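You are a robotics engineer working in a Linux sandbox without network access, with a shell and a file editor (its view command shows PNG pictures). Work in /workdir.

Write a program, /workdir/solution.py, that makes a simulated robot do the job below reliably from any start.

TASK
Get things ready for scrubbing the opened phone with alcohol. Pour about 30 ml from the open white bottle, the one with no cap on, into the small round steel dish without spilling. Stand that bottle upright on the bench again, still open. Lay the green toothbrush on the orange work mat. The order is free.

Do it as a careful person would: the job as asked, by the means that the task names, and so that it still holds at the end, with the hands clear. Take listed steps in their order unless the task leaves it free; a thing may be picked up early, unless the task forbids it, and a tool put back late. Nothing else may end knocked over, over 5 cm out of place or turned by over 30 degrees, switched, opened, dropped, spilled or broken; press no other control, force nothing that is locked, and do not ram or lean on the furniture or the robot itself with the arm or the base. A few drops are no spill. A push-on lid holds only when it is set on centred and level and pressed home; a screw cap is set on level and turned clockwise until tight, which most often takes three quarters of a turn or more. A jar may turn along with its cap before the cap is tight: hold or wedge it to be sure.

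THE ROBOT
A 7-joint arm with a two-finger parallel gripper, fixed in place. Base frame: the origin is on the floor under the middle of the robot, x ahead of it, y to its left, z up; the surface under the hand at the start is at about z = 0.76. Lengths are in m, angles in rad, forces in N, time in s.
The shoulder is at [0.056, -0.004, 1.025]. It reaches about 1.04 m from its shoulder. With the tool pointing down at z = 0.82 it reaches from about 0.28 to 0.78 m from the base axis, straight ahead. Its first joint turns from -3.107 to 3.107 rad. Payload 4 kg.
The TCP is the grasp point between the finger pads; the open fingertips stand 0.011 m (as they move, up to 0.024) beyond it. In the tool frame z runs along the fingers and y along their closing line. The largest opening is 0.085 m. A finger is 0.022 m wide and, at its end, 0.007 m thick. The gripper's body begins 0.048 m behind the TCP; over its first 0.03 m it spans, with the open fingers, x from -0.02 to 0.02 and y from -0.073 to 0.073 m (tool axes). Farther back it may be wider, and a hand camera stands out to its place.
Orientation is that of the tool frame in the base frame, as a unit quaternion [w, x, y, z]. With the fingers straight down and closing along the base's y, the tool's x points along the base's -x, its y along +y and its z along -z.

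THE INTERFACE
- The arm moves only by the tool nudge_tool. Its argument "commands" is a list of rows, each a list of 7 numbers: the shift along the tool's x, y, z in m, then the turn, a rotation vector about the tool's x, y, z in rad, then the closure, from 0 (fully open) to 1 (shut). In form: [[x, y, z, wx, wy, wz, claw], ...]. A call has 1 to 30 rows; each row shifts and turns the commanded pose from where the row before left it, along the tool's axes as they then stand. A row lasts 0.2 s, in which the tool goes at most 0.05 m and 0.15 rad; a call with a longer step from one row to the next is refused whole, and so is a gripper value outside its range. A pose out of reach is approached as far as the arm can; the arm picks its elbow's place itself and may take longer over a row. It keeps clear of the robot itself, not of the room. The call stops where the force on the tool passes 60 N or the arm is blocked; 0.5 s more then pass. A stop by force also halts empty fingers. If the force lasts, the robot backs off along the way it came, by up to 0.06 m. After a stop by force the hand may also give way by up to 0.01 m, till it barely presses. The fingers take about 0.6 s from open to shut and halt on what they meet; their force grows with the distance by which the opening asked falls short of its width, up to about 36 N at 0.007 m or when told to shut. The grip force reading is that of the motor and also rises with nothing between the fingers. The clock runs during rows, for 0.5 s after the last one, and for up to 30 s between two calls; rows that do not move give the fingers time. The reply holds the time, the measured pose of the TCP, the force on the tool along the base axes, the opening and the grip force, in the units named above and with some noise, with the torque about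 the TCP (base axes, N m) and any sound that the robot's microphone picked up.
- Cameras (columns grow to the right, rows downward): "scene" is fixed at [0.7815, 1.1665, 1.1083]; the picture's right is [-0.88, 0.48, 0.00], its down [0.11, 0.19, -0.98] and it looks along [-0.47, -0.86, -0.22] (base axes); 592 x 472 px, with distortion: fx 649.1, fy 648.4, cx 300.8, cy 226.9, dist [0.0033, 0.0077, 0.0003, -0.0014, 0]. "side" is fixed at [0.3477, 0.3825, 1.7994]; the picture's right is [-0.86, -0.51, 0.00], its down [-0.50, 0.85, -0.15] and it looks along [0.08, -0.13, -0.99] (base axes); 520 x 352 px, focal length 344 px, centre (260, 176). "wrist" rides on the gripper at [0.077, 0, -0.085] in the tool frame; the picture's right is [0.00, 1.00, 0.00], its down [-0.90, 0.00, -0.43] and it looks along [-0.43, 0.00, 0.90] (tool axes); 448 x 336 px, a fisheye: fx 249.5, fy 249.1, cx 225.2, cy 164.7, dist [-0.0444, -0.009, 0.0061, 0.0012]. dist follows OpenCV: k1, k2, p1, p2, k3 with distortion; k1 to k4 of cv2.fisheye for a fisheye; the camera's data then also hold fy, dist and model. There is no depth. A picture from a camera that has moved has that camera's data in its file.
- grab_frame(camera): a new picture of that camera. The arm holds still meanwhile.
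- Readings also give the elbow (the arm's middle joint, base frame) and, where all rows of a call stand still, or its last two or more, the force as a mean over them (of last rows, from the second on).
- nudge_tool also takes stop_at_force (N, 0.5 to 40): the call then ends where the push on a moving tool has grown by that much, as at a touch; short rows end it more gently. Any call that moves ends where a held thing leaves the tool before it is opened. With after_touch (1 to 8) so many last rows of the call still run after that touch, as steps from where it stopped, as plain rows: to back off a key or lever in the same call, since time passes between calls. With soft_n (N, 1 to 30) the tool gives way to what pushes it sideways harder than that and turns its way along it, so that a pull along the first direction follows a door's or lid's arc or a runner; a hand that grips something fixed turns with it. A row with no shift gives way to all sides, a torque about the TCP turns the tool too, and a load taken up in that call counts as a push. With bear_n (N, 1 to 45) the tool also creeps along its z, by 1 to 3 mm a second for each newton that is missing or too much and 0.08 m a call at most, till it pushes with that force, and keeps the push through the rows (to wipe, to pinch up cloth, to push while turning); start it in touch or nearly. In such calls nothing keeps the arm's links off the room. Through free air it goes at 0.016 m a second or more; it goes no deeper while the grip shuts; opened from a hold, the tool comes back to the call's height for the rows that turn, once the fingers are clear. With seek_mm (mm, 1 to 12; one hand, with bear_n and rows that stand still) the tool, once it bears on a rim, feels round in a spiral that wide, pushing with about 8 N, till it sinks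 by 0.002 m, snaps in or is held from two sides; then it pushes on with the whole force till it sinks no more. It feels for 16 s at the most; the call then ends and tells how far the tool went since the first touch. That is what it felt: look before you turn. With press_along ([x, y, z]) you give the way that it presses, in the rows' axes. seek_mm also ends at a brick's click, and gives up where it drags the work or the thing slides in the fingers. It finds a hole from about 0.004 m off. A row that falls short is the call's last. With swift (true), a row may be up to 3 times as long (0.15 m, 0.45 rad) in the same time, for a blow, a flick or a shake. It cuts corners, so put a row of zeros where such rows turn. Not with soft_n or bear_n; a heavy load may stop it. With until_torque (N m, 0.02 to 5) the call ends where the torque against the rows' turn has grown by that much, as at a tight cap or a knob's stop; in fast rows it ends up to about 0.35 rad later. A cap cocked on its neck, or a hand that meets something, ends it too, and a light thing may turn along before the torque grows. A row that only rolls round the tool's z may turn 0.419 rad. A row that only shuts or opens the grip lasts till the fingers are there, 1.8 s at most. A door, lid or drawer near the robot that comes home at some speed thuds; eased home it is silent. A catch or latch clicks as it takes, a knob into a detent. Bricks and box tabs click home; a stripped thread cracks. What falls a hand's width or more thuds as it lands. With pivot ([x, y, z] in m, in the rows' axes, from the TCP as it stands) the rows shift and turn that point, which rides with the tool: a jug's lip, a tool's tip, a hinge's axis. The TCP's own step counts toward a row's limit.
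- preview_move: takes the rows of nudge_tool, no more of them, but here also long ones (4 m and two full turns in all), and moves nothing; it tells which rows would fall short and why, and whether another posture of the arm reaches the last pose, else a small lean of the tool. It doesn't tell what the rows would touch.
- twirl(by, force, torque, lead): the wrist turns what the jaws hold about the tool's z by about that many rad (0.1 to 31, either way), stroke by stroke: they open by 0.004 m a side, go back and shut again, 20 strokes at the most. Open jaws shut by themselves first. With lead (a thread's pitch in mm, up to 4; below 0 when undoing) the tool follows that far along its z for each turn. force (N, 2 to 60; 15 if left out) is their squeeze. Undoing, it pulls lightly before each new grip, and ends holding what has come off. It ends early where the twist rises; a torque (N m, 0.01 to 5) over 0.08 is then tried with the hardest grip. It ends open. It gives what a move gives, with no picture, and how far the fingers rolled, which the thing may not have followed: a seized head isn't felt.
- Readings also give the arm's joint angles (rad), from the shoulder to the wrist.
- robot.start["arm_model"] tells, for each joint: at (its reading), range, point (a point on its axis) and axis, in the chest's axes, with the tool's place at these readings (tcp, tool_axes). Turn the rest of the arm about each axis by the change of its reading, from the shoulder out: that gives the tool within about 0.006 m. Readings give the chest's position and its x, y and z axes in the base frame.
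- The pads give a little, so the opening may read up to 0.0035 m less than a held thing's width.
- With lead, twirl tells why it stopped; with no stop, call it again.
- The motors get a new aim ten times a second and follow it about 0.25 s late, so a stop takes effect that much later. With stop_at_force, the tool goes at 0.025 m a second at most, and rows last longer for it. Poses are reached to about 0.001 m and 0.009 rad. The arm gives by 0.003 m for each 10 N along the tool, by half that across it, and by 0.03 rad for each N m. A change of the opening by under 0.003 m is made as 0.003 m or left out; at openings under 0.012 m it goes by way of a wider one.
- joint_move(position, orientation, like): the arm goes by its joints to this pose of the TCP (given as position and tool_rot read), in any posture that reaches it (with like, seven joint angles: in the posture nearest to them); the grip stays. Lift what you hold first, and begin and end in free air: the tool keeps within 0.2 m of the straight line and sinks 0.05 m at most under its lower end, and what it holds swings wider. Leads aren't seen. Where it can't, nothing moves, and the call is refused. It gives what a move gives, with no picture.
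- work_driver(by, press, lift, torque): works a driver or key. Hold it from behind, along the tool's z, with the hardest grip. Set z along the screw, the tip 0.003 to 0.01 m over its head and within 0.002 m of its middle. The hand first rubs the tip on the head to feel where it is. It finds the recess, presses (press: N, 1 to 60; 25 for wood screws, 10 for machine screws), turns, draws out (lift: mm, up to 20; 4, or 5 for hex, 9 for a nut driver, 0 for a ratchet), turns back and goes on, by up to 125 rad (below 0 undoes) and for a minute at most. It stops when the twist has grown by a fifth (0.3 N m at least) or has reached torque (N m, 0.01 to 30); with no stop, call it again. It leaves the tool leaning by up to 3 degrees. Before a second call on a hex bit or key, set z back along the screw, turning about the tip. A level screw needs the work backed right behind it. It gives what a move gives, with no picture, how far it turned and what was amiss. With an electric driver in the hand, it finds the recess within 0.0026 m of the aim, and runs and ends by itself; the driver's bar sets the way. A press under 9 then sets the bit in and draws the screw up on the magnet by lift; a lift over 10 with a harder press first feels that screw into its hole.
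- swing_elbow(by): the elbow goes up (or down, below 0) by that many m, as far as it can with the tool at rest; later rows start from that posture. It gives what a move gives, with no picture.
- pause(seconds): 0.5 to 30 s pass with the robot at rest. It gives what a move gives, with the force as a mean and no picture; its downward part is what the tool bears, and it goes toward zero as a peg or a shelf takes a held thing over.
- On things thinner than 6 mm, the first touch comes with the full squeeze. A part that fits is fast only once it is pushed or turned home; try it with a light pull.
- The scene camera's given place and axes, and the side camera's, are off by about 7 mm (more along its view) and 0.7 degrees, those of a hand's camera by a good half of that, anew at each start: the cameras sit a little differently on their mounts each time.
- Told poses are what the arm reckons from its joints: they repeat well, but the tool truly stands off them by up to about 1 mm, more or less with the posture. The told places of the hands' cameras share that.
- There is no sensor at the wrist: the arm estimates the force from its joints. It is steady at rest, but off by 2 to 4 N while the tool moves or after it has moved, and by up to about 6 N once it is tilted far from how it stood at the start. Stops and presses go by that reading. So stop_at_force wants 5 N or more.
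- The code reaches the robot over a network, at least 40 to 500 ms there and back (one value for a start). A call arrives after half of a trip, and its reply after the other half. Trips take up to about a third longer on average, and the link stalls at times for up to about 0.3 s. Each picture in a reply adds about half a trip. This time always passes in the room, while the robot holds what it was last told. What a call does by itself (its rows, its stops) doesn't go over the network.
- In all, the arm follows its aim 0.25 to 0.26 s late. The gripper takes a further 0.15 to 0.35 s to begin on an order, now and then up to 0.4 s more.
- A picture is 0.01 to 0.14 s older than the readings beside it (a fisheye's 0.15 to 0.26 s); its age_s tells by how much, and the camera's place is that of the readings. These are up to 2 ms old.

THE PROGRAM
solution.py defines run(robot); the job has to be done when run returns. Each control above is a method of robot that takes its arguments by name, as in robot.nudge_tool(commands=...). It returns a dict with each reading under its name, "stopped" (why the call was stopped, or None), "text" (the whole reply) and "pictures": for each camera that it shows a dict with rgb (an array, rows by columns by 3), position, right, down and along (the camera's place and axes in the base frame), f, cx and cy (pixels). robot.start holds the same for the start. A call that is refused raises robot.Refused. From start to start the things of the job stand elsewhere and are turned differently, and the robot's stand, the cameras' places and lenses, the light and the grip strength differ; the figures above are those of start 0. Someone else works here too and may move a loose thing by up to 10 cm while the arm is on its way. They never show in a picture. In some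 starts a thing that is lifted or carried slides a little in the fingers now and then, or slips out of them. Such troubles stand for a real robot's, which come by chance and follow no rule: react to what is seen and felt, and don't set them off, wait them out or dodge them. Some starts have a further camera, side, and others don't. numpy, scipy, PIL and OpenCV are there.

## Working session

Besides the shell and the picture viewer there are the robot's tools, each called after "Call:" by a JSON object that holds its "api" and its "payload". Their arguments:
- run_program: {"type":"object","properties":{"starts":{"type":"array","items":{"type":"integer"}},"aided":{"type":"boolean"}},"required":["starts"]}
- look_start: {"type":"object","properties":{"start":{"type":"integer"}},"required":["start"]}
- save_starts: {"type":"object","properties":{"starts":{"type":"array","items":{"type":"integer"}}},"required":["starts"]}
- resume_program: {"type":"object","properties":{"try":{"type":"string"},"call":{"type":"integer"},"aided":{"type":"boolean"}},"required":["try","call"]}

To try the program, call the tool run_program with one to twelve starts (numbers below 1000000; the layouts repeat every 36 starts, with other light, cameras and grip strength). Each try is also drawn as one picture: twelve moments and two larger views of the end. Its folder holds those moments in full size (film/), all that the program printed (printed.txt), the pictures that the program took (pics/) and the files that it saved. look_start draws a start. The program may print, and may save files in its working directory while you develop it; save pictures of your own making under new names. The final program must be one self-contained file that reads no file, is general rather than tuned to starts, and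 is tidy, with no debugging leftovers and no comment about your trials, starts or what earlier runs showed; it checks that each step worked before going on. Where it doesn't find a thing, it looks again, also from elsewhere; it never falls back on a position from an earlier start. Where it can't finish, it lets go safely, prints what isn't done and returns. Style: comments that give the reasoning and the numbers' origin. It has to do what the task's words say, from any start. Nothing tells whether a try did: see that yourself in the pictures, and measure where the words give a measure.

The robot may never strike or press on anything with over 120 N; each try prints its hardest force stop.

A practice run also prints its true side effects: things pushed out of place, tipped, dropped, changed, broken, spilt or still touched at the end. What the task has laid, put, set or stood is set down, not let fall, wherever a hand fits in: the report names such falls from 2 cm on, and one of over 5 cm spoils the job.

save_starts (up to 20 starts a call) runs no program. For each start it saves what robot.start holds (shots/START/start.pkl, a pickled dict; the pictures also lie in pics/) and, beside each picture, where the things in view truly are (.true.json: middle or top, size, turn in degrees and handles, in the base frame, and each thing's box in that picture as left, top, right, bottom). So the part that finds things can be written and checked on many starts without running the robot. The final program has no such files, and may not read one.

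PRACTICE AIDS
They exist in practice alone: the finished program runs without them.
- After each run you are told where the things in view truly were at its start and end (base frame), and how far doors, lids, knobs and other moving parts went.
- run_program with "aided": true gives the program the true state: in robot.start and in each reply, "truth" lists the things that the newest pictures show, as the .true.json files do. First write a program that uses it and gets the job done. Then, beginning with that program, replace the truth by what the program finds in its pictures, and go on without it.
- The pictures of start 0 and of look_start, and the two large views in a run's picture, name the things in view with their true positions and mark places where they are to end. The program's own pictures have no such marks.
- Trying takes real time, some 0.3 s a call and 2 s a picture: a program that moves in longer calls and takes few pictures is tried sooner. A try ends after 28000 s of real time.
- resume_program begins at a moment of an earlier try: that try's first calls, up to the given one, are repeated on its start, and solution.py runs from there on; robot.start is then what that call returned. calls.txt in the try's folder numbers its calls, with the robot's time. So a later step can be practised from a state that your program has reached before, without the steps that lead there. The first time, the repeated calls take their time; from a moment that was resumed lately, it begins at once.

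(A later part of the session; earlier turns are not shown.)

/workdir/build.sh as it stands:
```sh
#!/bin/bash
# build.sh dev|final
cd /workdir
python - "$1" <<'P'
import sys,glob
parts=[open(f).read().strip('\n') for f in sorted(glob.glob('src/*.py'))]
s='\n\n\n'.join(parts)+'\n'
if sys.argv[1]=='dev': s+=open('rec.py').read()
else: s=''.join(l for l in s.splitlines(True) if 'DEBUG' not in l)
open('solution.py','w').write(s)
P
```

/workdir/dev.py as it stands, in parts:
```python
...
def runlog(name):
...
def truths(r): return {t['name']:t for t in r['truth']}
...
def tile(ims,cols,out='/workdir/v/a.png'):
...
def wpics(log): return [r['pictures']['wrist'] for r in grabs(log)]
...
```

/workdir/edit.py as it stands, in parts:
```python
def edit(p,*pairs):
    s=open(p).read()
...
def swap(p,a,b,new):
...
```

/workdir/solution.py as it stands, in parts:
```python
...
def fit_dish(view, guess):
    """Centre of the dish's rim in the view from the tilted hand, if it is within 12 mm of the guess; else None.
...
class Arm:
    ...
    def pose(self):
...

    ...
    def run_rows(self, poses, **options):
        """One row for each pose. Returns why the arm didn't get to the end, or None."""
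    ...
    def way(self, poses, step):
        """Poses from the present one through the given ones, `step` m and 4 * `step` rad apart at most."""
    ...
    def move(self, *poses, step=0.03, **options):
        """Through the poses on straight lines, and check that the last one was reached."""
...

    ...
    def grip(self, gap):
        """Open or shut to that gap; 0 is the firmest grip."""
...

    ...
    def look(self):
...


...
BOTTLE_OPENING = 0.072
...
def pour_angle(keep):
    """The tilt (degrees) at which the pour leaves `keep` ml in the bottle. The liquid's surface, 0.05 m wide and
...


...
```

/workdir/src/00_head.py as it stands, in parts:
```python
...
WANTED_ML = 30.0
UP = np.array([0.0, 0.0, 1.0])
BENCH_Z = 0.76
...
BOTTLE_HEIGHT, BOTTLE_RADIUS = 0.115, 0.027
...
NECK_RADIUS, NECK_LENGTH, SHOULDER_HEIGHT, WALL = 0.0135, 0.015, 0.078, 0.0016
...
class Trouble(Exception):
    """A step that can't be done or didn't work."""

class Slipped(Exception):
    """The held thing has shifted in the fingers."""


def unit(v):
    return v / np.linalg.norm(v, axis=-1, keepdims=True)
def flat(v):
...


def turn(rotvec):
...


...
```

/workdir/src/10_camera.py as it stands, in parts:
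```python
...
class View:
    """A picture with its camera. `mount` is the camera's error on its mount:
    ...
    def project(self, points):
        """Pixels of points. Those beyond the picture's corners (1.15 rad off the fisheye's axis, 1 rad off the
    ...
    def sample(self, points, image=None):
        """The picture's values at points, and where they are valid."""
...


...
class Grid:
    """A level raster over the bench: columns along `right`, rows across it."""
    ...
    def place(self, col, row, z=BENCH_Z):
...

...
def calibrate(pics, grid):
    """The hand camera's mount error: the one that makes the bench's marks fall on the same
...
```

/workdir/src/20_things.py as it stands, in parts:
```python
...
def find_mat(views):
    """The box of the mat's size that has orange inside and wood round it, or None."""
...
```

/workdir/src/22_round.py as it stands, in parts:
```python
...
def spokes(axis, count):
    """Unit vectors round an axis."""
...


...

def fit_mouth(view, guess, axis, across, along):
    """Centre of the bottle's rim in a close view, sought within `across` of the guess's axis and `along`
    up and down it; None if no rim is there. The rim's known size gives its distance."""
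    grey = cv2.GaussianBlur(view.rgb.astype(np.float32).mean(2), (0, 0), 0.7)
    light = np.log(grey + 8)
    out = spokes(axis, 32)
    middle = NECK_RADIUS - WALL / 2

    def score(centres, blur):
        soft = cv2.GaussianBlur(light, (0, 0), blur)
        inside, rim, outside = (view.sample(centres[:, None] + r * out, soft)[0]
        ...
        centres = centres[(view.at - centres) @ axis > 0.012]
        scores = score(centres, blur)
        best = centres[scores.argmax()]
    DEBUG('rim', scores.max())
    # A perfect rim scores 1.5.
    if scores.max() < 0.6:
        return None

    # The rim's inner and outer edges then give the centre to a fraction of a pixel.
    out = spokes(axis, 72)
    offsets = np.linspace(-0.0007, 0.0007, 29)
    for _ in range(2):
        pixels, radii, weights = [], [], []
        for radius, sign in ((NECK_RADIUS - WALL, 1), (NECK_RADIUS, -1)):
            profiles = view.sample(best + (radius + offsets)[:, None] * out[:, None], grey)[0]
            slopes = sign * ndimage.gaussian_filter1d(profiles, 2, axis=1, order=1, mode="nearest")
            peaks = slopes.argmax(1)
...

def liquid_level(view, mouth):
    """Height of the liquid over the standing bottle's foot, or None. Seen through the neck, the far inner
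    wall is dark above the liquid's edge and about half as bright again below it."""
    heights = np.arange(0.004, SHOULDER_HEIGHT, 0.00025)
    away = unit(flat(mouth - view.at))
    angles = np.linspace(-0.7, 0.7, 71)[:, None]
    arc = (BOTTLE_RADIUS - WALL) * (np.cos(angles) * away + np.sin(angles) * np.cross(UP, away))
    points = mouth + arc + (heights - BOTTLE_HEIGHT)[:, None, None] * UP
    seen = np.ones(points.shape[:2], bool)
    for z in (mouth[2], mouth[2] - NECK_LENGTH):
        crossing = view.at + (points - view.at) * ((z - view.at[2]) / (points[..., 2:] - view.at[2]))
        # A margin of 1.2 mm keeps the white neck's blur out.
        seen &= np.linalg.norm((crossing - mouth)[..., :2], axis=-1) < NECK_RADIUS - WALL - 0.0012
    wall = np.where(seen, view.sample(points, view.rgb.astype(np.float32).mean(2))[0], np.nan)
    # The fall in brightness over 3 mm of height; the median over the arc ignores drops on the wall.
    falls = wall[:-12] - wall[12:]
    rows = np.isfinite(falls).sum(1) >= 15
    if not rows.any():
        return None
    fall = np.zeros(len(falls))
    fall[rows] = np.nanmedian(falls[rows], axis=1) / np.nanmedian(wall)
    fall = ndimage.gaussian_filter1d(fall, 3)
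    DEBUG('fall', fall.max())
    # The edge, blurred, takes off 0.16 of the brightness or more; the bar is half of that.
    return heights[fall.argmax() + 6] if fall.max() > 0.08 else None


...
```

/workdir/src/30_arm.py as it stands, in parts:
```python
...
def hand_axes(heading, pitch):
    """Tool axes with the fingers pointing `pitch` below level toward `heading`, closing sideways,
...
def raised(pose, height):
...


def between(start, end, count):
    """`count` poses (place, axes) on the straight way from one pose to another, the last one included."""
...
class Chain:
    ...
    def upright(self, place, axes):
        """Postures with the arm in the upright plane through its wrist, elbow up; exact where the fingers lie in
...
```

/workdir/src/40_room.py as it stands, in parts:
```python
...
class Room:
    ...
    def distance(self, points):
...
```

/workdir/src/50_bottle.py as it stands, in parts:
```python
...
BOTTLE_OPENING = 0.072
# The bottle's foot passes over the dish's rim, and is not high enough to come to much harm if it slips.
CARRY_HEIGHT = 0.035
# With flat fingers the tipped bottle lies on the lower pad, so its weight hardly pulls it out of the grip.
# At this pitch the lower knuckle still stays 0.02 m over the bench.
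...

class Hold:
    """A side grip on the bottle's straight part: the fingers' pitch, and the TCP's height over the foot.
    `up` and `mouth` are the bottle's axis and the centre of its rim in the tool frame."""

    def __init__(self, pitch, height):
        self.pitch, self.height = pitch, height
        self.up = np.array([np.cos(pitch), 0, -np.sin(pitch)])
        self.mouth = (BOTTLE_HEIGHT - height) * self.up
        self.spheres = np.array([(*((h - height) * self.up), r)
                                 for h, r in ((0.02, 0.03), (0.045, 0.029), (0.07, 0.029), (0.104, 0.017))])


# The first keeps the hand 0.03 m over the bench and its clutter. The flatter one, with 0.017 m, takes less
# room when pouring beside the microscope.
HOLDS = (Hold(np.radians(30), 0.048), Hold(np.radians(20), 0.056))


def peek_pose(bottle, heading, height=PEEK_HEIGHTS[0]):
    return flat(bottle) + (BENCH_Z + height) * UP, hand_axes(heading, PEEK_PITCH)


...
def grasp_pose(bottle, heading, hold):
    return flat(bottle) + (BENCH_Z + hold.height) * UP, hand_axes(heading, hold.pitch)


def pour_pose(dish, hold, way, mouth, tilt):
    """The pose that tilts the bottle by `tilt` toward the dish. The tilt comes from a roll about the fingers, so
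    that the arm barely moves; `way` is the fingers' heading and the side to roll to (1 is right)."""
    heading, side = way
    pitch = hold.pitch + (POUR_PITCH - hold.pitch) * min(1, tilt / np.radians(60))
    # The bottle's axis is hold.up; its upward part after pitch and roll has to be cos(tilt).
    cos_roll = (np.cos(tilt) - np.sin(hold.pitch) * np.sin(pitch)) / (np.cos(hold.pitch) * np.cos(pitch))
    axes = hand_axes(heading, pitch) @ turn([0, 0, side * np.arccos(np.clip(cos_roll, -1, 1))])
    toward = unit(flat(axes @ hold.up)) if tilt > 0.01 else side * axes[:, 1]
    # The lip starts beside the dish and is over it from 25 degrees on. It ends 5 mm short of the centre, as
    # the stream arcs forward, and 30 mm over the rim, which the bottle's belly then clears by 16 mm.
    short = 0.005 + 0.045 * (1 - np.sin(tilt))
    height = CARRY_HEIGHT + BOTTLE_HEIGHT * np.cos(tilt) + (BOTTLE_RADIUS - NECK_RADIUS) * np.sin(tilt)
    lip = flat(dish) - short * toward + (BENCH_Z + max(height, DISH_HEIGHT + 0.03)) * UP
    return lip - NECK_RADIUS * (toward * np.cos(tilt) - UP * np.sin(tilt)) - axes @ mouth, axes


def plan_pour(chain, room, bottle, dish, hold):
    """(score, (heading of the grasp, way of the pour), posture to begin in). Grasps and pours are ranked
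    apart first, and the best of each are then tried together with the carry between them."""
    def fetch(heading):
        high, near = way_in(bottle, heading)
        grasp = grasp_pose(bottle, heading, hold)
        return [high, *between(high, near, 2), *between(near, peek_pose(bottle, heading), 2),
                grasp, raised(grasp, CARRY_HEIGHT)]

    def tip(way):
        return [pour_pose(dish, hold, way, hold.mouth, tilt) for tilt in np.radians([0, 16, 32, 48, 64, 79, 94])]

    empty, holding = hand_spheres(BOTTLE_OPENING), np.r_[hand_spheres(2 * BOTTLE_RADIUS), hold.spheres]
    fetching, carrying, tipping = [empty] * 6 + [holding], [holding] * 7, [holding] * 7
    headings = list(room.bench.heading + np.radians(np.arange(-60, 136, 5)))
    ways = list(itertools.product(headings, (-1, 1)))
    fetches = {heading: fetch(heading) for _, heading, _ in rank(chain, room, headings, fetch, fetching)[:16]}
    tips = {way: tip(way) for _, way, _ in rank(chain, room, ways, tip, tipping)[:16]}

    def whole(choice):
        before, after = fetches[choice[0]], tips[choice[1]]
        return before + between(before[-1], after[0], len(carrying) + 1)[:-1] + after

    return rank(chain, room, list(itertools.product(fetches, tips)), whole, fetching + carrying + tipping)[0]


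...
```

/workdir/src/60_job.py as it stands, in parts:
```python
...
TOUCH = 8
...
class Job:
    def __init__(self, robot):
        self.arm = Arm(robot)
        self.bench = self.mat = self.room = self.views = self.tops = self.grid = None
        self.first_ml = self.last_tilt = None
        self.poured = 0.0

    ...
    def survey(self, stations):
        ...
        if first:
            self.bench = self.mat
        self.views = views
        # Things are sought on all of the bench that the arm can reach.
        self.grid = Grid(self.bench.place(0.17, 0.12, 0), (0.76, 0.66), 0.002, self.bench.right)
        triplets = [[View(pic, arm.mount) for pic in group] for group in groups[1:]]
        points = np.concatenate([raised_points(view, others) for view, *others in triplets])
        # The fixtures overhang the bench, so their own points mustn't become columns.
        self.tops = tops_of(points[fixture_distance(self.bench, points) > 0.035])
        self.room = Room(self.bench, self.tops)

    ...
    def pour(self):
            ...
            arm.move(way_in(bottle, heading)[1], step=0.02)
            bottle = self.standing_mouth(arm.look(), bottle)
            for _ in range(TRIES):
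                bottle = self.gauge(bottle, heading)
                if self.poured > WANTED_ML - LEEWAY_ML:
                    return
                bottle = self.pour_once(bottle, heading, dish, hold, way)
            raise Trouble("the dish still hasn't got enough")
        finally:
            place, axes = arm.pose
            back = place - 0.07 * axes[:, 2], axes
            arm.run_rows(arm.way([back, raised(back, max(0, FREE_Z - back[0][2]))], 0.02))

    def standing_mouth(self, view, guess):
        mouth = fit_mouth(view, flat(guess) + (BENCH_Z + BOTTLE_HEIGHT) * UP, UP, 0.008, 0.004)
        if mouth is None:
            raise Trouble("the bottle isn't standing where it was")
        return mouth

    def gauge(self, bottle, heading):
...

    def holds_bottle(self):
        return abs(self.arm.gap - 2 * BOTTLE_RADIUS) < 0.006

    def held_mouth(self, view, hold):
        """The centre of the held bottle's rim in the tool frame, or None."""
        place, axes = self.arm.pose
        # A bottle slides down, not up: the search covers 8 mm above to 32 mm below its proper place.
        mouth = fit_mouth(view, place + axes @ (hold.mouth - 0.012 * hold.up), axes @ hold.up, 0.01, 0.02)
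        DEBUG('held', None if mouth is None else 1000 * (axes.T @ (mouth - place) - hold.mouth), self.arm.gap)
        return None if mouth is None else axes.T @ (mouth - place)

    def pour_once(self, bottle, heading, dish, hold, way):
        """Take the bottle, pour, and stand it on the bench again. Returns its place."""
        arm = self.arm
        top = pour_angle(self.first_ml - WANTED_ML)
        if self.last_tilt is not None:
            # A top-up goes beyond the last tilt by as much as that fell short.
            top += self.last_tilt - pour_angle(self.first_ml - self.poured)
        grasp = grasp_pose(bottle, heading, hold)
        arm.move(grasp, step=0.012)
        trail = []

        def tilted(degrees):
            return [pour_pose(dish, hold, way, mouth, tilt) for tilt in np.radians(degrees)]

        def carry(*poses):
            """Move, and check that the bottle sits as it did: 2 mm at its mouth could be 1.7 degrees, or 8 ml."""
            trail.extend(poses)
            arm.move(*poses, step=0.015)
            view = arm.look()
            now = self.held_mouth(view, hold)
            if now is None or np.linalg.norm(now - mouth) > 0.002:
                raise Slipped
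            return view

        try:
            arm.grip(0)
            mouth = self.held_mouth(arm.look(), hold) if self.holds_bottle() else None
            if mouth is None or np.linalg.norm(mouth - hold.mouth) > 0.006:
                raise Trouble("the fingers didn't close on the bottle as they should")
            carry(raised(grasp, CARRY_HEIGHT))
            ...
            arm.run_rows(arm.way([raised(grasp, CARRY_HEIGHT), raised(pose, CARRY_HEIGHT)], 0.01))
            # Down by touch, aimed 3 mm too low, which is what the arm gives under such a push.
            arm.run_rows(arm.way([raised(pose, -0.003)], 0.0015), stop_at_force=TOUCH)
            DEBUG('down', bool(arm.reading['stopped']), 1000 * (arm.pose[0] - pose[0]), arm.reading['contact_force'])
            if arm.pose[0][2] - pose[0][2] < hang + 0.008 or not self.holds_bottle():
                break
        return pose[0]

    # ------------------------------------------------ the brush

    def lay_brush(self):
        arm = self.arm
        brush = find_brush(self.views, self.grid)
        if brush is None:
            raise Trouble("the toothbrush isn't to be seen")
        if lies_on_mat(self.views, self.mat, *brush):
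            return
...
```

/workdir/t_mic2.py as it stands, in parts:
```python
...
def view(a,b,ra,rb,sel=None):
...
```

```bash
cd /workdir && python - <<'P'
exec(open('dev.py').read())
log=runlog('025_start55')
last=None
for i,(n,k,r) in enumerate(log):
    if isinstance(r,dict) and 'truth' in r:
        T=truths(r)
        if 'steel dish' in T:
            c=T['steel dish']['centre']
            if c!=last: print(i,n,r.get('clock'),r.get('position'),c)
            last=c
for i,(n,k,r) in enumerate(log[:60]):
    if isinstance(r,dict) and 'clock' in r and n!='pause': print(i,n,r['clock'],r['position'])
P
grep -E '^(dish|plan|bottle)' runs/016_start55/debug.txt; cat runs/016_start55/printed.txt
```

```text
plan 0.0208 [-15. -10.  30.] -1 [ 0.484  0.732 -1.     1.936 -1.227 -1.104  1.08 ]
dishfit 0.7293 [-0.001  0.002  0.   ]
Poured 29 ml into the dish; the bottle stands on the bench again.
The toothbrush lies on the mat.Traceback (most recent call last):
  File "<stdin>", line 2, in <module>
  File "<string>", line 5, in runlog
FileNotFoundError: [Errno 2] No such file or directory: '/workdir/runs/025_start55/log.pkl'
```

```bash
cd /workdir && ls runs/025_start55 runs/025_start55/pics | head -70 | tr '\n' ' '; head -60 runs/025_start55/calls.txt | cut -c1-130
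```

```text
runs/025_start55: calls.txt debug.txt film film.png pics printed.txt solution.py  runs/025_start55/pics: 000_scene.json 000_scene.png 000_side.json 000_side.png 000_wrist.json 000_wrist.png 008_wrist.json 008_wrist.png 011_wrist.json 011_wrist.png 015_wrist.json 015_wrist.png 019_wrist.json 019_wrist.png 023_wrist.json 023_wrist.png 026_wrist.json 026_wrist.png 030_wrist.json 030_wrist.png 034_wrist.json 034_wrist.png 037_wrist.json 037_wrist.png 041_wrist.json 041_wrist.png 048_wrist.json 048_wrist.png 052_wrist.json 052_wrist.png 057_wrist.json 057_wrist.png 060_wrist.json 060_wrist.png 064_wrist.json 064_wrist.png 068_wrist.json 068_wrist.png 074_wrist.json 074_wrist.png 079_wrist.json 079_wrist.png 082_wrist.json 082_wrist.png 086_wrist.json 086_wrist.png 089_wrist.json 089_wrist.png 095_wrist.json 095_wrist.png 100_wrist.json 100_wrist.png 103_wrist.json 103_wrist.png 107_wrist.json 107_wrist.png 110_wrist.json 110_wrist.png 116_wrist.json 116_wrist.png 1 1.3 s nudge_tool
2 17.7 s nudge_tool
3 19.8 s nudge_tool
4 27.7 s joint_move
5 28.9 s pause
6 29.1 s grab_frame
7 31.4 s joint_move
8 32.6 s pause
9 32.8 s grab_frame
10 34.0 s nudge_tool
11 35.2 s pause
12 35.5 s grab_frame
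13 36.7 s nudge_tool
14 37.9 s pause
15 38.1 s grab_frame
16 44.4 s joint_move
17 45.6 s pause
18 45.8 s grab_frame
19 47.1 s nudge_tool
20 48.3 s pause
21 48.5 s grab_frame
22 49.7 s nudge_tool
23 50.9 s pause
24 51.1 s grab_frame
25 56.3 s joint_move
26 57.5 s pause
27 57.8 s grab_frame
28 59.0 s nudge_tool
29 60.2 s pause
30 60.4 s grab_frame
31 61.6 s nudge_tool
32 62.8 s pause
33 63.0 s grab_frame
34 69.7 s nudge_tool
35 76.0 s joint_move
36 78.0 s nudge_tool
37 79.2 s pause
38 79.4 s grab_frame
39 81.4 s nudge_tool
40 82.6 s pause
41 82.8 s grab_frame
42 84.1 s nudge_tool
43 86.2 s nudge_tool
44 87.4 s pause
45 87.6 s grab_frame
46 88.9 s nudge_tool
47 90.1 s pause
48 90.3 s grab_frame
49 93.6 s nudge_tool
50 94.8 s pause
51 95.0 s grab_frame
52 98.3 s nudge_tool
53 99.5 s pause
54 99.7 s grab_frame
55 103.7 s nudge_tool
56 105.7 s nudge_tool
57 107.8 s nudge_tool
58 109.0 s pause
59 109.2 s grab_frame
60 110.5 s nudge_tool
```

View /workdir/runs/025_start55/film.png

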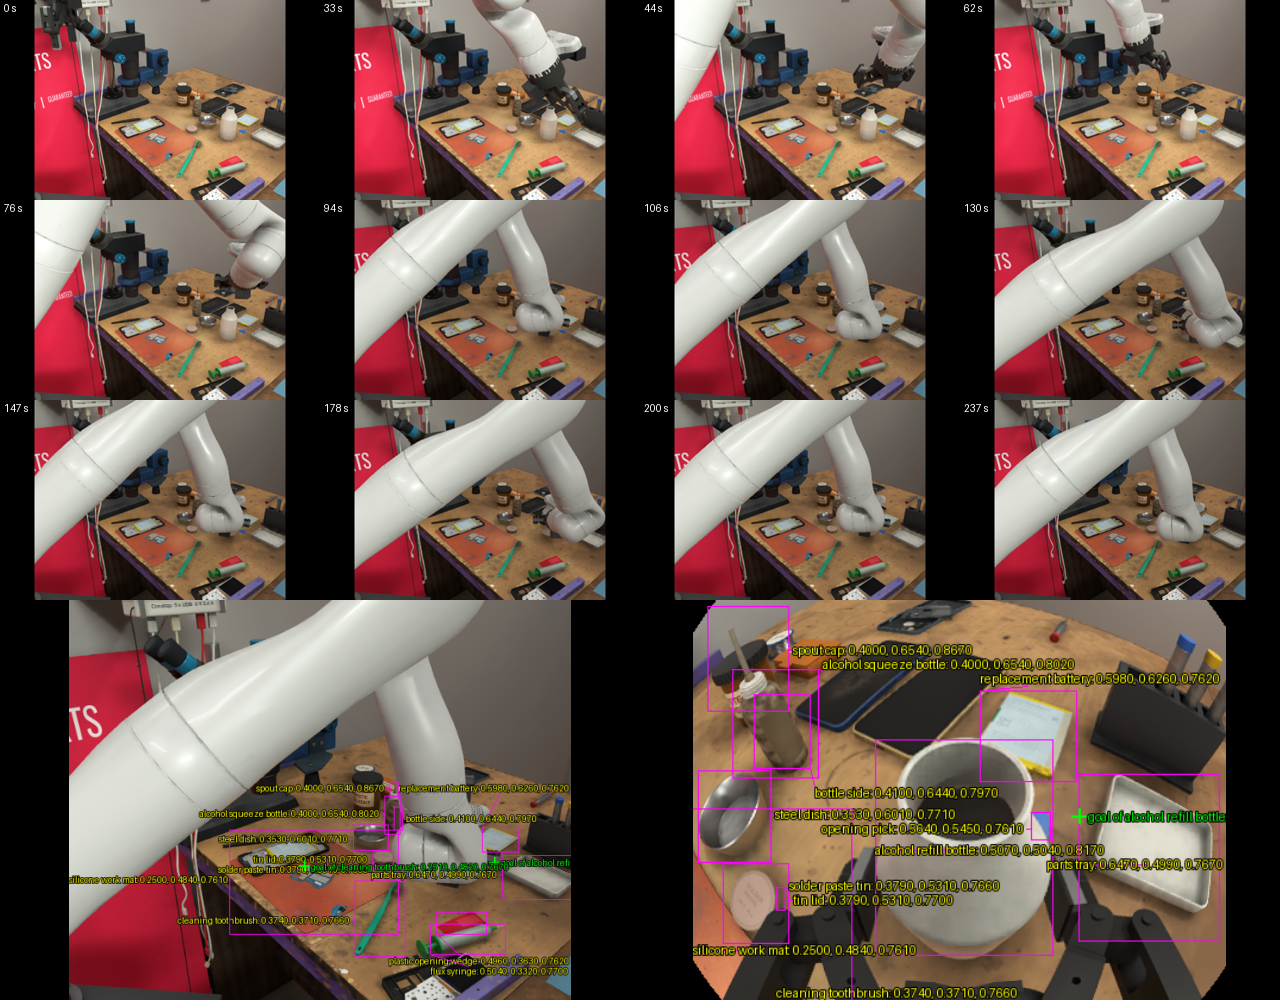

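```bash
cd /workdir && python - <<'P'
exec(open('dev.py').read())
F=sorted(glob.glob('runs/025_start55/pics/*_wrist.png'))[11:27]
ims=[cv2.putText(cv2.resize(cv2.imread(f)[...,::-1].copy(),(300,225)),f.split('/')[-1][:3],(10,25),0,.8,(255,0,0),2) for f in F]
tile(ims,4)
P
sed -n 55,90p runs/025_start55/calls.txt | tr '\n' ';'
```

```text
55 103.7 s nudge_tool;56 105.7 s nudge_tool;57 107.8 s nudge_tool;58 109.0 s pause;59 109.2 s grab_frame;60 110.5 s nudge_tool;61 112.3 s nudge_tool;62 113.5 s pause;63 113.7 s grab_frame;64 115.0 s nudge_tool;65 116.2 s pause;66 116.4 s grab_frame;67 119.7 s nudge_tool;68 120.9 s pause;69 121.2 s grab_frame;70 124.4 s nudge_tool;71 125.7 s pause;72 125.9 s grab_frame;73 129.9 s nudge_tool;74 131.7 s nudge_tool;75 134.6 s nudge_tool;76 135.8 s pause;77 136.0 s grab_frame;78 138.0 s nudge_tool;79 139.8 s nudge_tool;80 141.0 s pause;81 141.2 s grab_frame;82 142.5 s nudge_tool;83 143.7 s pause;84 143.9 s grab_frame;85 147.2 s nudge_tool;86 148.4 s pause;87 148.6 s grab_frame;88 151.9 s nudge_tool;89 153.1 s pause;90 153.3 s grab_frame;
```

View /workdir/v/a.png

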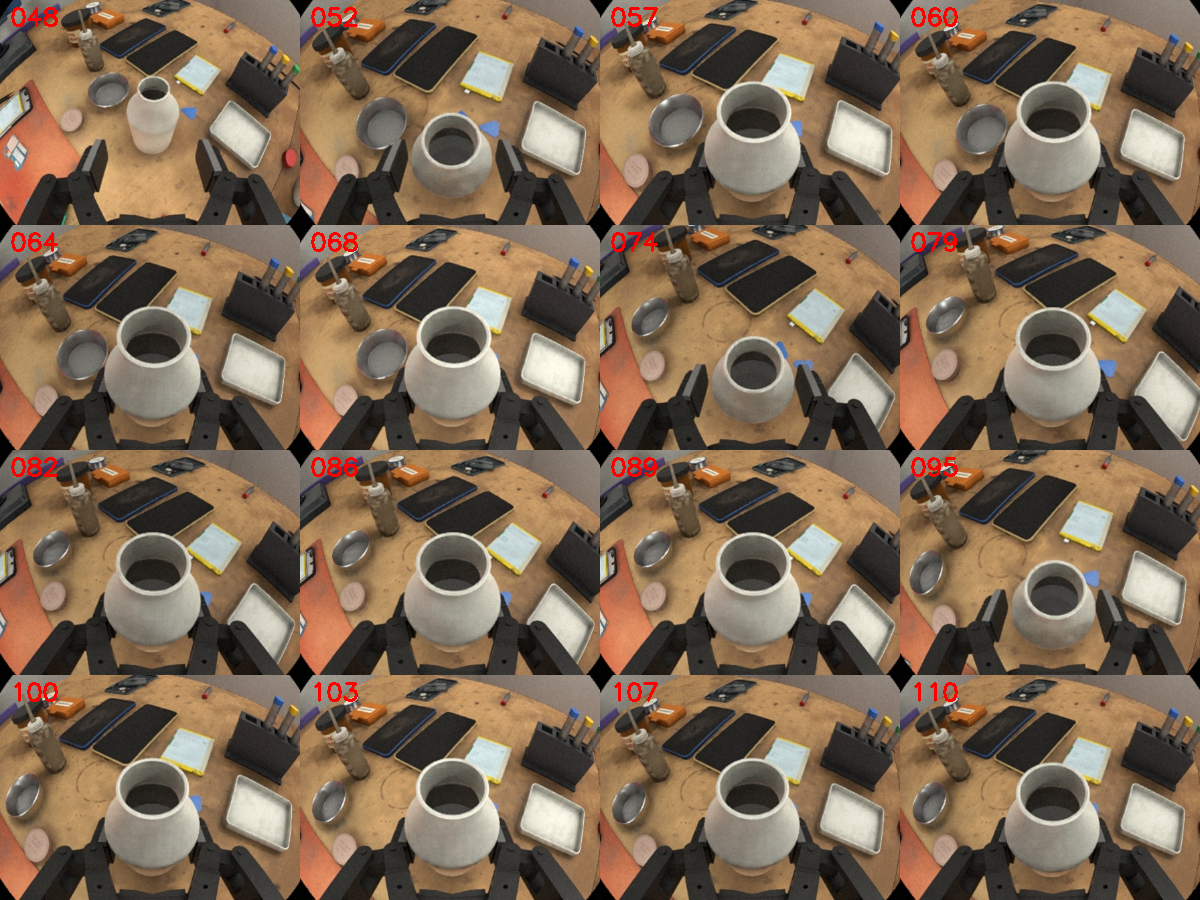

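```bash
cd /workdir && cat > t_axis.py <<'P'
exec(open('dev.py').read())
def DEBUG(*a): pass
def fit_axis(view,best,axis,side):
    grey=cv2.GaussianBlur(view.rgb.astype(np.float32).mean(2),(0,0),0.7)
    offsets=np.linspace(-0.0007,0.0007,29); d=0
    for _ in range(4):
        ax=turn(side*d)@axis; out=spokes(ax,72)
        pixels,radii,weights=[],[],[]
        for radius,sign in ((NECK_RADIUS-WALL,1),(NECK_RADIUS,-1)):
            profiles=view.sample(best+(radius+offsets)[:,None]*out[:,None],grey)[0]
            slopes=sign*ndimage.gaussian_filter1d(profiles,2,axis=1,order=1,mode="nearest")
            peaks=slopes.argmax(1)
            pixels.append(view.project(best+(radius+offsets[peaks])[:,None]*out)); radii.append(np.full(len(out),radius))
            weights.append(np.clip(slopes.max(1)/np.median(grey)/0.005,0,1))
        rays,radii,weights=view.rays(np.concatenate(pixels)),np.concatenate(radii),np.concatenate(weights)
        def misses(x):
            c=x[:3]; a=turn(side*x[3])@axis
            hits=view.at+rays*(((c-view.at)@a)/(rays@a))[:,None]
            return weights*(np.linalg.norm(hits-c,axis=1)-radii)
        x=least_squares(misses,[*best,d],loss='cauchy',f_scale=0.00015,x_scale=[.001]*3+[.02]).x; best,d=x[:3],x[3]
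    return best,d
for name in sys.argv[1:]:
    log=[l for l in runlog(name) if len(l)==3]; P=wpics(log)
    mat=find_mat([View(P[i]) for i in (0,1,4,7)])
    mount=calibrate([P[i] for i in (0,1,4,7)],Grid(mat.place(.18,.13,0),(.62,.56),.00125,mat.right))[0]
    rd=None; first=None; out=[]
    for n,k,r in log:
        if not isinstance(r,dict): continue
        if n!='grab_frame':
            rd=r
            if r['finger_gap']>0.06 and first is not None: first=None; out.append('|\n   ')
            continue
        if not 0.048<rd['finger_gap']<0.056: continue
        w,x,y,z=rd['tool_rot']; A=Rot.from_quat([x,y,z,w]).as_matrix(); p=np.array(rd['position'])
        if first is None: hold=HOLDS[int(np.degrees(np.arcsin(-A[2,2]))<25)]
        v=View(r['pictures']['wrist'],mount)
        m=fit_mouth(v,p+A@(hold.mouth-0.012*hold.up),A@hold.up,0.01,0.02)
        if m is None: out.append('None'); continue
        m2,d=fit_axis(v,m,A@hold.up,A[:,1]); m=A.T@(m-p); m2=A.T@(m2-p)
        if first is None: first=(m,m2,d); out.append('[%.1f]'%np.degrees(d)); continue
        ang=lambda m: np.degrees(np.arctan2(-m[2],m[0]))
        out.append('(s %.1f d %.1f; s %.1f d %.1f fit %.1f)'%(1e3*(np.linalg.norm(first[0])-np.linalg.norm(m)),ang(m)-ang(first[0]),1e3*(np.linalg.norm(first[1])-np.linalg.norm(m2)),ang(m2)-ang(first[1]),np.degrees(d-first[2])))
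    print(name,'\n   ',*out)
P
python t_axis.py 017_start62 017_start68 023_start1034 024_start1046 023_start1009 023_start14 023_start1010
```

```text
017_start62 
    [0.4] (s -0.0 d 0.3; s -0.0 d 0.4 fit -0.6) (s 0.0 d 0.4; s 0.0 d 0.4 fit -0.0) (s -0.5 d 3.4; s 0.3 d 2.6 fit 1.3) (s 1.7 d 7.3; s 3.3 d 6.3 fit 3.8) |
    [0.4] (s 0.2 d -0.3; s 0.1 d -0.2 fit -0.3) (s 0.0 d -0.1; s -0.0 d -0.1 fit -0.3) (s -0.4 d -0.4; s -0.5 d -0.2 fit -0.6) (s 0.5 d 3.8; s 1.6 d 2.9 fit 2.6) |
   
017_start68 
    [0.1] (s -0.1 d -0.0; s -0.1 d -0.0 fit -0.1) (s 2.6 d 8.8; s 4.6 d 7.4 fit 4.2) (s 3.2 d 8.0; s 4.6 d 7.0 fit 4.0) |
    [-0.2] (s 1.0 d 5.0; s 2.1 d 4.0 fit 2.4) (s 1.4 d 5.3; s 2.4 d 4.3 fit 2.4) |
    [-0.1] (s -0.0 d 0.2; s -0.0 d 0.2 fit 0.1) (s -0.4 d -0.0; s -0.3 d -0.2 fit 0.4) (s 1.1 d 4.2; s 2.0 d 3.2 fit 2.0) (s 5.7 d 11.0; s 7.3 d 10.1 fit 4.6) |
    [0.5] (s 0.5 d -0.1; s 0.5 d -0.0 fit -0.3) (s 0.2 d -0.2; s 0.4 d -0.4 fit 0.2) (s -0.2 d -0.1; s -0.1 d -0.2 fit -0.1) (s 0.0 d -0.0; s 0.1 d -0.0 fit -0.1) |
   
023_start1034 
    [0.6] (s 36.2 d -17.5; s 35.9 d -17.0 fit -0.7) (s 36.1 d -17.5; s 35.9 d -16.9 fit -0.6) |
    [-0.2] (s -0.4 d 0.2; s -0.4 d 0.2 fit 0.2) (s 2.1 d 4.2; s 3.1 d 3.1 fit 2.4) (s 2.1 d 4.7; s 3.1 d 3.7 fit 2.2) |
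    [0.5] (s 0.2 d 0.3; s 0.2 d 0.3 fit -0.0) (s 0.0 d -0.2; s -0.0 d -0.1 fit -0.3) (s -0.2 d -0.2; s -0.2 d -0.0 fit -0.3) (s 1.7 d 7.7; s 3.5 d 6.3 fit 3.4) |
   
024_start1046 
    [-0.4] (s 0.1 d 0.1; s 0.2 d 0.1 fit 0.1) (s 0.1 d 0.3; s 0.0 d 0.3 fit 0.0) (s -0.6 d -0.2; s -0.7 d -0.2 fit -0.1) (s 0.5 d -0.2; s 0.5 d -0.2 fit 0.0) |
    [-0.1] (s -0.4 d 0.3; s -0.3 d 0.3 fit 0.1) (s -0.1 d 1.2; s -0.0 d 1.2 fit 0.2) (s 1.0 d 5.8; s 1.7 d 5.6 fit 2.1) (s 2.0 d 5.7; s 2.5 d 5.6 fit 2.3) |
    [0.1] (s 34.2 d 5.8; s 33.6 d 6.0 fit -1.9) (s 34.2 d 5.8; s 33.7 d 6.0 fit -1.8) |
    [0.2] (s 34.3 d 4.0; s 35.0 d 3.7 fit 2.5) (s 34.4 d 4.1; s 35.0 d 3.8 fit 2.5) |
    [0.5] (s -0.2 d -0.1; s -0.2 d -0.1 fit 0.0) (s 0.8 d 2.5; s 1.1 d 2.3 fit 1.4) (s 2.7 d 6.7; s 3.5 d 6.6 fit 3.6) |
    [-0.2] (s -0.3 d 0.1; s -0.2 d 0.0 fit 0.0) (s 35.1 d -5.6; s 35.2 d -5.6 fit 0.3) (s 35.2 d -4.9; s 35.1 d -4.8 fit -0.2) |
    [-0.0] (s -0.2 d 0.1; s -0.2 d 0.1 fit 0.1) (s -0.3 d -0.2; s -0.4 d -0.2 fit -0.1) (s -0.5 d -0.0; s -0.4 d -0.1 fit 0.1) (s -0.2 d 0.1; s -0.2 d 0.1 fit -0.1) |
   
023_start1009 
    [0.1] (s 0.1 d -0.5; s 0.2 d -0.6 fit 0.2) (s 0.1 d -0.4; s 0.0 d -0.4 fit -0.1) (s -0.9 d 1.6; s -0.7 d 1.5 fit 0.4) (s 0.3 d 1.9; s 0.5 d 1.8 fit 0.6) |
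    [-0.4] (s -0.1 d -0.1; s -0.0 d -0.1 fit 0.2) (s -0.5 d -0.1; s -0.5 d -0.1 fit -0.2) (s -1.3 d -0.3; s -1.3 d -0.3 fit -0.2) (s 0.2 d 0.1; s 0.3 d 0.1 fit 0.2) |
   
023_start14 
    [-0.0] (s -0.4 d -0.2; s -0.3 d -0.3 fit 0.2) (s -0.1 d -0.1; s -0.2 d -0.0 fit -0.4) (s -0.8 d 0.4; s -0.8 d 0.4 fit 0.0) (s 1.6 d 4.3; s 2.1 d 4.1 fit 2.1) |
   
023_start1010 
    [-0.2] (s 0.3 d -0.0; s 0.3 d -0.0 fit -0.1) (s 0.2 d 0.1; s 0.2 d 0.1 fit -0.1) (s -0.5 d -0.4; s -0.5 d -0.4 fit 0.2) (s 0.2 d 0.2; s 0.1 d 0.2 fit -0.1) |
   
```

```bash
cd /workdir && cp -r src src_v2 && cat edit.py t_plan2.py && python - <<'P'
from edit import *
edit('src/22_round.py',
('''def fit_mouth(view, guess, axis, across, along):
    """Centre of the bottle's rim in a close view, sought within `across` of the guess's axis and `along`
    up and down it; None if no rim is there. The rim's known size gives its distance."""''',
'''def fit_mouth(view, guess, axis, across, along, hinge=(0.0, 0.0, 0.0)):
    """Centre of the bottle's rim in a close view, sought within `across` of the guess's axis and `along` up and
    down it, and the angle by which the bottle has turned about `hinge`; None if no rim is there.
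    The rim's known size gives its distance, and its flattening in the picture the angle."""'''))
swap('src/22_round.py','''    # The rim's inner and outer edges then give''','''def liquid_level''','''    # The rim's inner and outer edges then give the centre to a fraction of a pixel, and the angle to 0.3 degrees.
    fit, offsets = np.append(best, 0), np.linspace(-0.0007, 0.0007, 29)
    for _ in range(4):
        out = spokes(turn(np.multiply(hinge, fit[3])) @ axis, 72)
        pixels, radii, weights = [], [], []
        for radius, sign in ((NECK_RADIUS - WALL, 1), (NECK_RADIUS, -1)):
            profiles = view.sample(fit[:3] + (radius + offsets)[:, None] * out[:, None], grey)[0]
            slopes = sign * ndimage.gaussian_filter1d(profiles, 2, axis=1, order=1, mode="nearest")
            peaks = slopes.argmax(1)
            pixels.append(view.project(fit[:3] + (radius + offsets[peaks])[:, None] * out))
            radii.append(np.full(len(out), radius))
            weights.append(np.clip(slopes.max(1) / np.median(grey) / 0.005, 0, 1))
        rays, radii, weights = view.rays(np.concatenate(pixels)), np.concatenate(radii), np.concatenate(weights)

        def misses(trial):
            centre, normal = trial[:3], turn(np.multiply(hinge, trial[3])) @ axis
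            hits = view.at + rays * (((centre - view.at) @ normal) / (rays @ normal))[:, None]
            return weights * (np.linalg.norm(hits - centre, axis=1) - radii)

        fit = least_squares(misses, fit, loss="cauchy", f_scale=0.00015, x_scale=[0.001] * 3 + [0.02]).x
    return fit[:3], fit[3]


''')

swap('src/50_bottle.py','''# The bottle's foot passes over''','''# With flat fingers''','''# The bottle's foot passes over the tin (0.013 m) and the dish's rim. Should it slide down to the bench from
# there, part of each pad is still on its straight wall.
CARRY_HEIGHT = 0.026
# The longest way between two looks at the held bottle. With its foot dragging for that far it leans by 26
# degrees at the most, and rights itself from up to 40.
LEG = 0.04
''')
swap('src/50_bottle.py','''class Hold:''','''def peek_pose''','''class Hold:
    """How the bottle sits in a side grip: upright when the fingers are at `pitch`. `up` and `mouth` are its axis
    and the centre of its rim in the tool frame; the latter is given, or follows from the TCP's height on it."""

    def __init__(self, pitch, height=None, mouth=None):
        self.pitch = pitch
        self.up = np.array([np.cos(pitch), 0, -np.sin(pitch)])
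        self.mouth = (BOTTLE_HEIGHT - height) * self.up if mouth is None else mouth
        self.spheres = np.array([(*(self.mouth + (h - BOTTLE_HEIGHT) * self.up), r)
                                 for h, r in ((0.024, 0.029), (0.047, 0.029), (0.07, 0.029), (0.104, 0.017))])


# The first keeps the hand 0.03 m over the bench and its clutter. The flatter one, with 0.017 m, takes less
# room when pouring beside the microscope.
HOLDS = (Hold(np.radians(30), 0.048), Hold(np.radians(20), 0.056))


''')
edit('src/50_bottle.py',
('''    return flat(bottle) + (BENCH_Z + hold.height) * UP, hand_axes(heading, hold.pitch)''',
'''    axes = hand_axes(heading, hold.pitch)
    return flat(bottle) + (BENCH_Z + BOTTLE_HEIGHT) * UP - axes @ hold.mouth, axes'''),
('def pour_pose(dish, hold, way, mouth, tilt):','def pour_pose(dish, hold, way, tilt):'),
('''    short = 0.005 + 0.045 * (1 - np.sin(tilt))
    height = CARRY_HEIGHT + BOTTLE_HEIGHT * np.cos(tilt) + (BOTTLE_RADIUS - NECK_RADIUS) * np.sin(tilt)
''','''    short = 0.005 + 0.05 * (1 - np.sin(tilt))
    # The foot's low edge rises by 0.01 m meanwhile, for the lower knuckle's sake.
    height = CARRY_HEIGHT + BOTTLE_HEIGHT * np.cos(tilt) + (BOTTLE_RADIUS - NECK_RADIUS + 0.01) * np.sin(tilt)
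'''),
('is over it from 25 degrees on','is over it from 26 degrees on'),
('- axes @ mouth, axes','- axes @ hold.mouth, axes'),
('pour_pose(dish, hold, way, hold.mouth, tilt)','pour_pose(dish, hold, way, tilt)'),
('''def plan_pour(''','''class Route:
    """The bottle's way from just over its place to the tilt `ready` over the dish, in stages. Up to stage
    `legs` it is upright."""

    def __init__(self, bottle, heading, dish, way, hold, ready):
        self.bottle, self.heading, self.dish, self.way = bottle, heading, dish, way
        self.legs = int(np.linalg.norm(flat(pour_pose(dish, hold, way, 0)[0] - bottle)) / LEG) + 1
        # Between tilts under 26 degrees apart, a straight way stays within 2 mm of the arc.
        self.tilts = np.linspace(0, ready, 4)

    def poses(self, hold):
        """The hand's pose at each stage, with the bottle sitting so."""
        start = raised(grasp_pose(self.bottle, self.heading, hold), CARRY_HEIGHT)
        upright, *tilted = (pour_pose(self.dish, hold, self.way, tilt) for tilt in self.tilts)
        return [start, *between(start, upright, self.legs), *tilted]


def plan_pour('''))
P
```

```text
def edit(p,*pairs):
    s=open(p).read()
    for a,b in pairs:
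        assert s.count(a)==1,(p,a,s.count(a))
        s=s.replace(a,b)
    open(p,'w').write(s)
def swap(p,a,b,new):
    s=open(p).read(); i=s.index(a); j=s.index(b,i); open(p,'w').write(s[:i]+new+s[j:])
exec(open('dev.py').read())
from common import load
exec(open('t_diag.py').read())
_rate=rate
def rate(chain,room,q,routes,bodies):
    global LAST
    sc=_rate(chain,room,q,routes,bodies); i=sc.argmax(); LAST=(chain,room,q[i],routes[i],bodies); return sc
pts,c,r,B,D=pickle.load(open('tops.pkl','rb'))[0]; m0=Mat(c,r)
p=tops_of(pts[microscope_distance(m0,pts)>.035]); p=p[(np.linalg.norm(flat(p-B),axis=1)>.042)&(np.linalg.norm(flat(p-D),axis=1)>.0455)]; L=m0.local(p)
if __name__=='__main__':
  for s in [int(a) for a in sys.argv[1:]] or range(36):
    d,T=load(s); mat=truemat(T); B=np.array(T['alcohol refill bottle']['centre']); D=np.array(T['steel dish']['centre'])
    room=Room(mat,np.concatenate([mat.centre+L@np.array([mat.right,mat.ahead,UP]),flat(D)+UP*.773+.0335*spokes(UP,24)]))
    for hold in HOLDS[:1+(s in (7,15,21,26,32))]:
        t=time.time()
        sc,(h,(hp,side)),q=plan_pour(Chain(d),room,B,D,hold)
        print('%2d g%2.0f %.4f h %4.0f | hp %4.0f side %2d sw %.1f'%(s,np.degrees(hold.pitch),sc,np.degrees(h-mat.heading),np.degrees(hp-mat.heading),side,q[2]),diag(*LAST),'%.1fs'%(time.time()-t))
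```

```bash
cd /workdir && python - <<'P'
from edit import *
edit('src/60_job.py',
('''        self.bench = self.mat = self.room = self.views = self.tops = self.grid = None
        self.first_ml = self.last_tilt = None
''','''        self.bench = self.mat = self.room = self.views = self.tops = self.grid = None
        self.hold = self.first_ml = self.last_tilt = None
'''),
('''        finally:
            place, axes = arm.pose
            back =''','''        finally:
            arm.grip(BOTTLE_OPENING)
            place, axes = arm.pose
            back ='''),
('''        mouth = fit_mouth(view, flat(guess) + (BENCH_Z + BOTTLE_HEIGHT) * UP, UP, 0.008, 0.004)
        if mouth is None:
            raise Trouble("the bottle isn't standing where it was")
        return mouth
''','''        found = fit_mouth(view, flat(guess) + (BENCH_Z + BOTTLE_HEIGHT) * UP, UP, 0.008, 0.004)
        if found is None:
            raise Trouble("the bottle isn't standing where it was")
        return found[0]
'''))
swap('src/60_job.py','''    def holds_bottle(self):''','''    # ------------------------------------------------ the brush''','''    def holds_bottle(self):
        """Whether the fingers are on the bottle's straight wall."""
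        return abs(self.arm.gap - 2 * BOTTLE_RADIUS) < 0.006

    def see_hold(self, view):
        """Bring `hold` up to date with how the bottle sits in the fingers. Returns whether that could be seen."""
        (place, axes), hold = self.arm.pose, self.hold
        # A bottle slides down, not up: the search covers 8 mm above to 32 mm below its last place.
        guess = place + axes @ (hold.mouth - 0.012 * hold.up)
        found = self.holds_bottle() and fit_mouth(view, guess, axes @ hold.up, 0.01, 0.02, axes[:, 1])
        if found:
            self.hold = Hold(hold.pitch + found[1], mouth=axes.T @ (found[0] - place))
        DEBUG('held', bool(found), 1000 * self.hold.mouth, round(np.degrees(self.hold.pitch), 1), self.arm.gap)
        return bool(found)

    def sits_as_planned(self, view, planned):
        """The poses follow a small slide. One of over 9 mm or 6 degrees would use up the plan's room."""
        return (self.see_hold(view) and np.linalg.norm(self.hold.mouth - planned.mouth) < 0.009
                and abs(self.hold.pitch - planned.pitch) < np.radians(6))

    def pour_once(self, bottle, heading, dish, hold, way):
        """Take the bottle, pour, and stand it on the bench again. Returns its place."""
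        arm = self.arm
        top = pour_angle(self.first_ml - WANTED_ML)
        if self.last_tilt is not None:
            # A top-up goes beyond the last tilt by as much as that fell short.
            top += self.last_tilt - pour_angle(self.first_ml - self.poured)
        # 20 degrees short of the top nothing flows yet, and the dish is in view beside the bottle.
        route = Route(bottle, heading, dish, way, hold, np.radians(top - 20))
        arm.move(grasp_pose(bottle, heading, hold), step=0.012)
        arm.grip(0)
        self.hold = hold
        if not self.sits_as_planned(arm.look(), hold):
            raise Trouble("the fingers didn't close on the bottle as they should")
        try:
            for stage in range(route.legs + len(route.tilts)):
                arm.move(route.poses(self.hold)[stage], step=0.015)
                view = arm.look()
                if not self.sits_as_planned(view, hold):
                    print("The bottle has slid in the fingers; it is set down and taken anew.")
                    break
            else:
                self.tip(fit_dish(view, dish), way, top)
        finally:
            bottle = self.put_back(route, stage)
        return bottle

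    def tip(self, dish, way, top):
        if dish is None:
            raise Trouble("the dish isn't where it was")
        self.last_tilt = top
        DEBUG('top', top)
        # A slow start or end lets the liquid creep down the neck and drip beside the dish. So the last 20
        # degrees take a second each way, and 2.4 s at the top let the flow die down.
        tilts = np.radians(top - np.array([20, 20, 16, 12, 8, 4] + [0] * 13 + [4.5, 9, 13.5, 18]))
        self.arm.run_rows([pour_pose(dish, self.hold, way, tilt) for tilt in tilts])

    def put_back(self, route, stage):
        """Carry the bottle back from that stage of the route, stand it where it was and let go. Returns its place."""
        arm, bottle = self.arm, route.bottle
        # Once it has slid through to its shoulder it can't be carried, and is only brought upright.
        while stage > (0 if self.holds_bottle() else route.legs):
            # Taking up this stage's pose anew lifts the foot clear, should it have sunk.
            poses = route.poses(self.hold)
            arm.run_rows(arm.way([poses[stage], poses[stage - 1]], 0.015))
            self.see_hold(arm.look())
            stage -= 1
        if not self.holds_bottle():
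            raise Trouble("the bottle has slipped out of the grip")
        if not self.set_down(bottle, route.heading):
            # Something has been put in its place. The way by which the hand came is free.
            bottle = bottle - 0.08 * hand_axes(route.heading, 0)[:, 2]
            arm.run_rows(arm.way([raised(grasp_pose(place, route.heading, self.hold), CARRY_HEIGHT)
                                  for place in (route.bottle, bottle)], 0.01))
            self.set_down(bottle, route.heading)
        arm.grip(BOTTLE_OPENING)
        return bottle

    def set_down(self, bottle, heading):
        """Lower the bottle by touch. Returns False if it is then seen to rest on something over 6 mm high."""
        arm = self.arm
        # The aim is 5 mm too low: 3 mm for the arm's give under such a push, and 2 mm for the measured hold.
        arm.run_rows(arm.way([raised(grasp_pose(bottle, heading, self.hold), -0.005)], 0.0015), stop_at_force=TOUCH)
        DEBUG('down', bool(arm.reading['stopped']), 1000 * (arm.pose[0] - grasp_pose(bottle, heading, self.hold)[0]), arm.reading['contact_force'])
        return not self.see_hold(arm.look()) or arm.pose[0][2] < grasp_pose(bottle, heading, self.hold)[0][2] + 0.006

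''')
edit('src/00_head.py',('''class Slipped(Exception):
    """The held thing has shifted in the fingers."""


''',''))
edit('t_plan2.py',('microscope_distance','fixture_distance'))
P
./build.sh final; awk 'length>120' solution.py; cat t_diag.py; cp -r src src_new; rm -r src; cp -r src_v2 src; timeout 250 python t_plan2.py 7 15 21 26 32 0 2 10 14 22 ; rm -r src; mv src_new src; echo; timeout 250 python t_plan2.py 7 15 21 26 32 0 2 10 14 22
```

```text
def diag(chain,room,q,route,bodies):
    q=q[None]; res=[]; mm=9; tr=0; mx=0
    for k,((p,a),sp) in enumerate(zip(route,bodies)):
        last=q; q,miss=chain.follow(q,p[None],a[None],4); st=np.abs(q-last).max(); tr+=st; mx=max(mx,st)
        tcp,tool,points,_=chain.forward(q); C=tcp[0]+sp[:,:3]@tool[0].T
        for nm,d in (('mic',microscope_distance(room.mat,C)-sp[:,3]),('thing',room.things.query(C)[0]-sp[:,3])):
            i=d.argmin(); j=room.things.data[room.things.query(C[i])[1]]-room.mat.centre
            res.append((d[i],nm,k,i,np.round([j@room.mat.right,j@room.mat.ahead,j[2]],2).tolist() if nm=='thing' else ''))
        d=(C[:,2]-sp[:,3])[4:17]-BENCH_Z; res.append((d.min(),'bench',k,4+d.argmin(),''))
        s,e,w=points[0,1::2]; L=np.concatenate([e+(x-e)*np.linspace(0,1,6)[:,None] for x in (s,w)]); d=room.distance(L)-.065; res.append((d.min(),'link',k,d.argmin(),''))
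        m=np.minimum(q-chain.low,chain.high-q)[0]
        if m.min()<mm: mm=m.min(); mj=(m.argmin()+1,k)
    best={}
    for r in sorted(res,key=lambda r:r[0]): best.setdefault(r[1],r)
    return ' '.join('%s %.3f@%d/%d%s'%(r[1],r[0],r[2],r[3],r[4]) for r in best.values() if r[0]<.03)+' | margin %.2f q%d@%d travel %.1f max %.2f'%(mm,*mj,tr,mx)
Traceback (most recent call last):
  File "/workdir/t_plan2.py", line 17, in <module>
    print('%2d g%2.0f %.4f h %4.0f | hp %4.0f side %2d sw %.1f'%(s,np.degrees(hold.pitch),sc,np.degrees(h-mat.heading),np.degrees(hp-mat.heading),side,q[2]),diag(*LAST),'%.1fs'%(time.time()-t))
                                                                                                                                                             ~~~~^^^^^^^
  File "<string>", line 6, in diag
NameError: name 'microscope_distance' is not defined
Traceback (most recent call last):
  File "/workdir/t_plan2.py", line 17, in <module>
    print('%2d g%2.0f %.4f h %4.0f | hp %4.0f side %2d sw %.1f'%(s,np.degrees(hold.pitch),sc,np.degrees(h-mat.heading),np.degrees(hp-mat.heading),side,q[2]),diag(*LAST),'%.1fs'%(time.time()-t))
                                                                                                                                                             ~~~~^^^^^^^
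  File "<string>", line 6, in diag
NameError: name 'microscope_distance' is not defined
```

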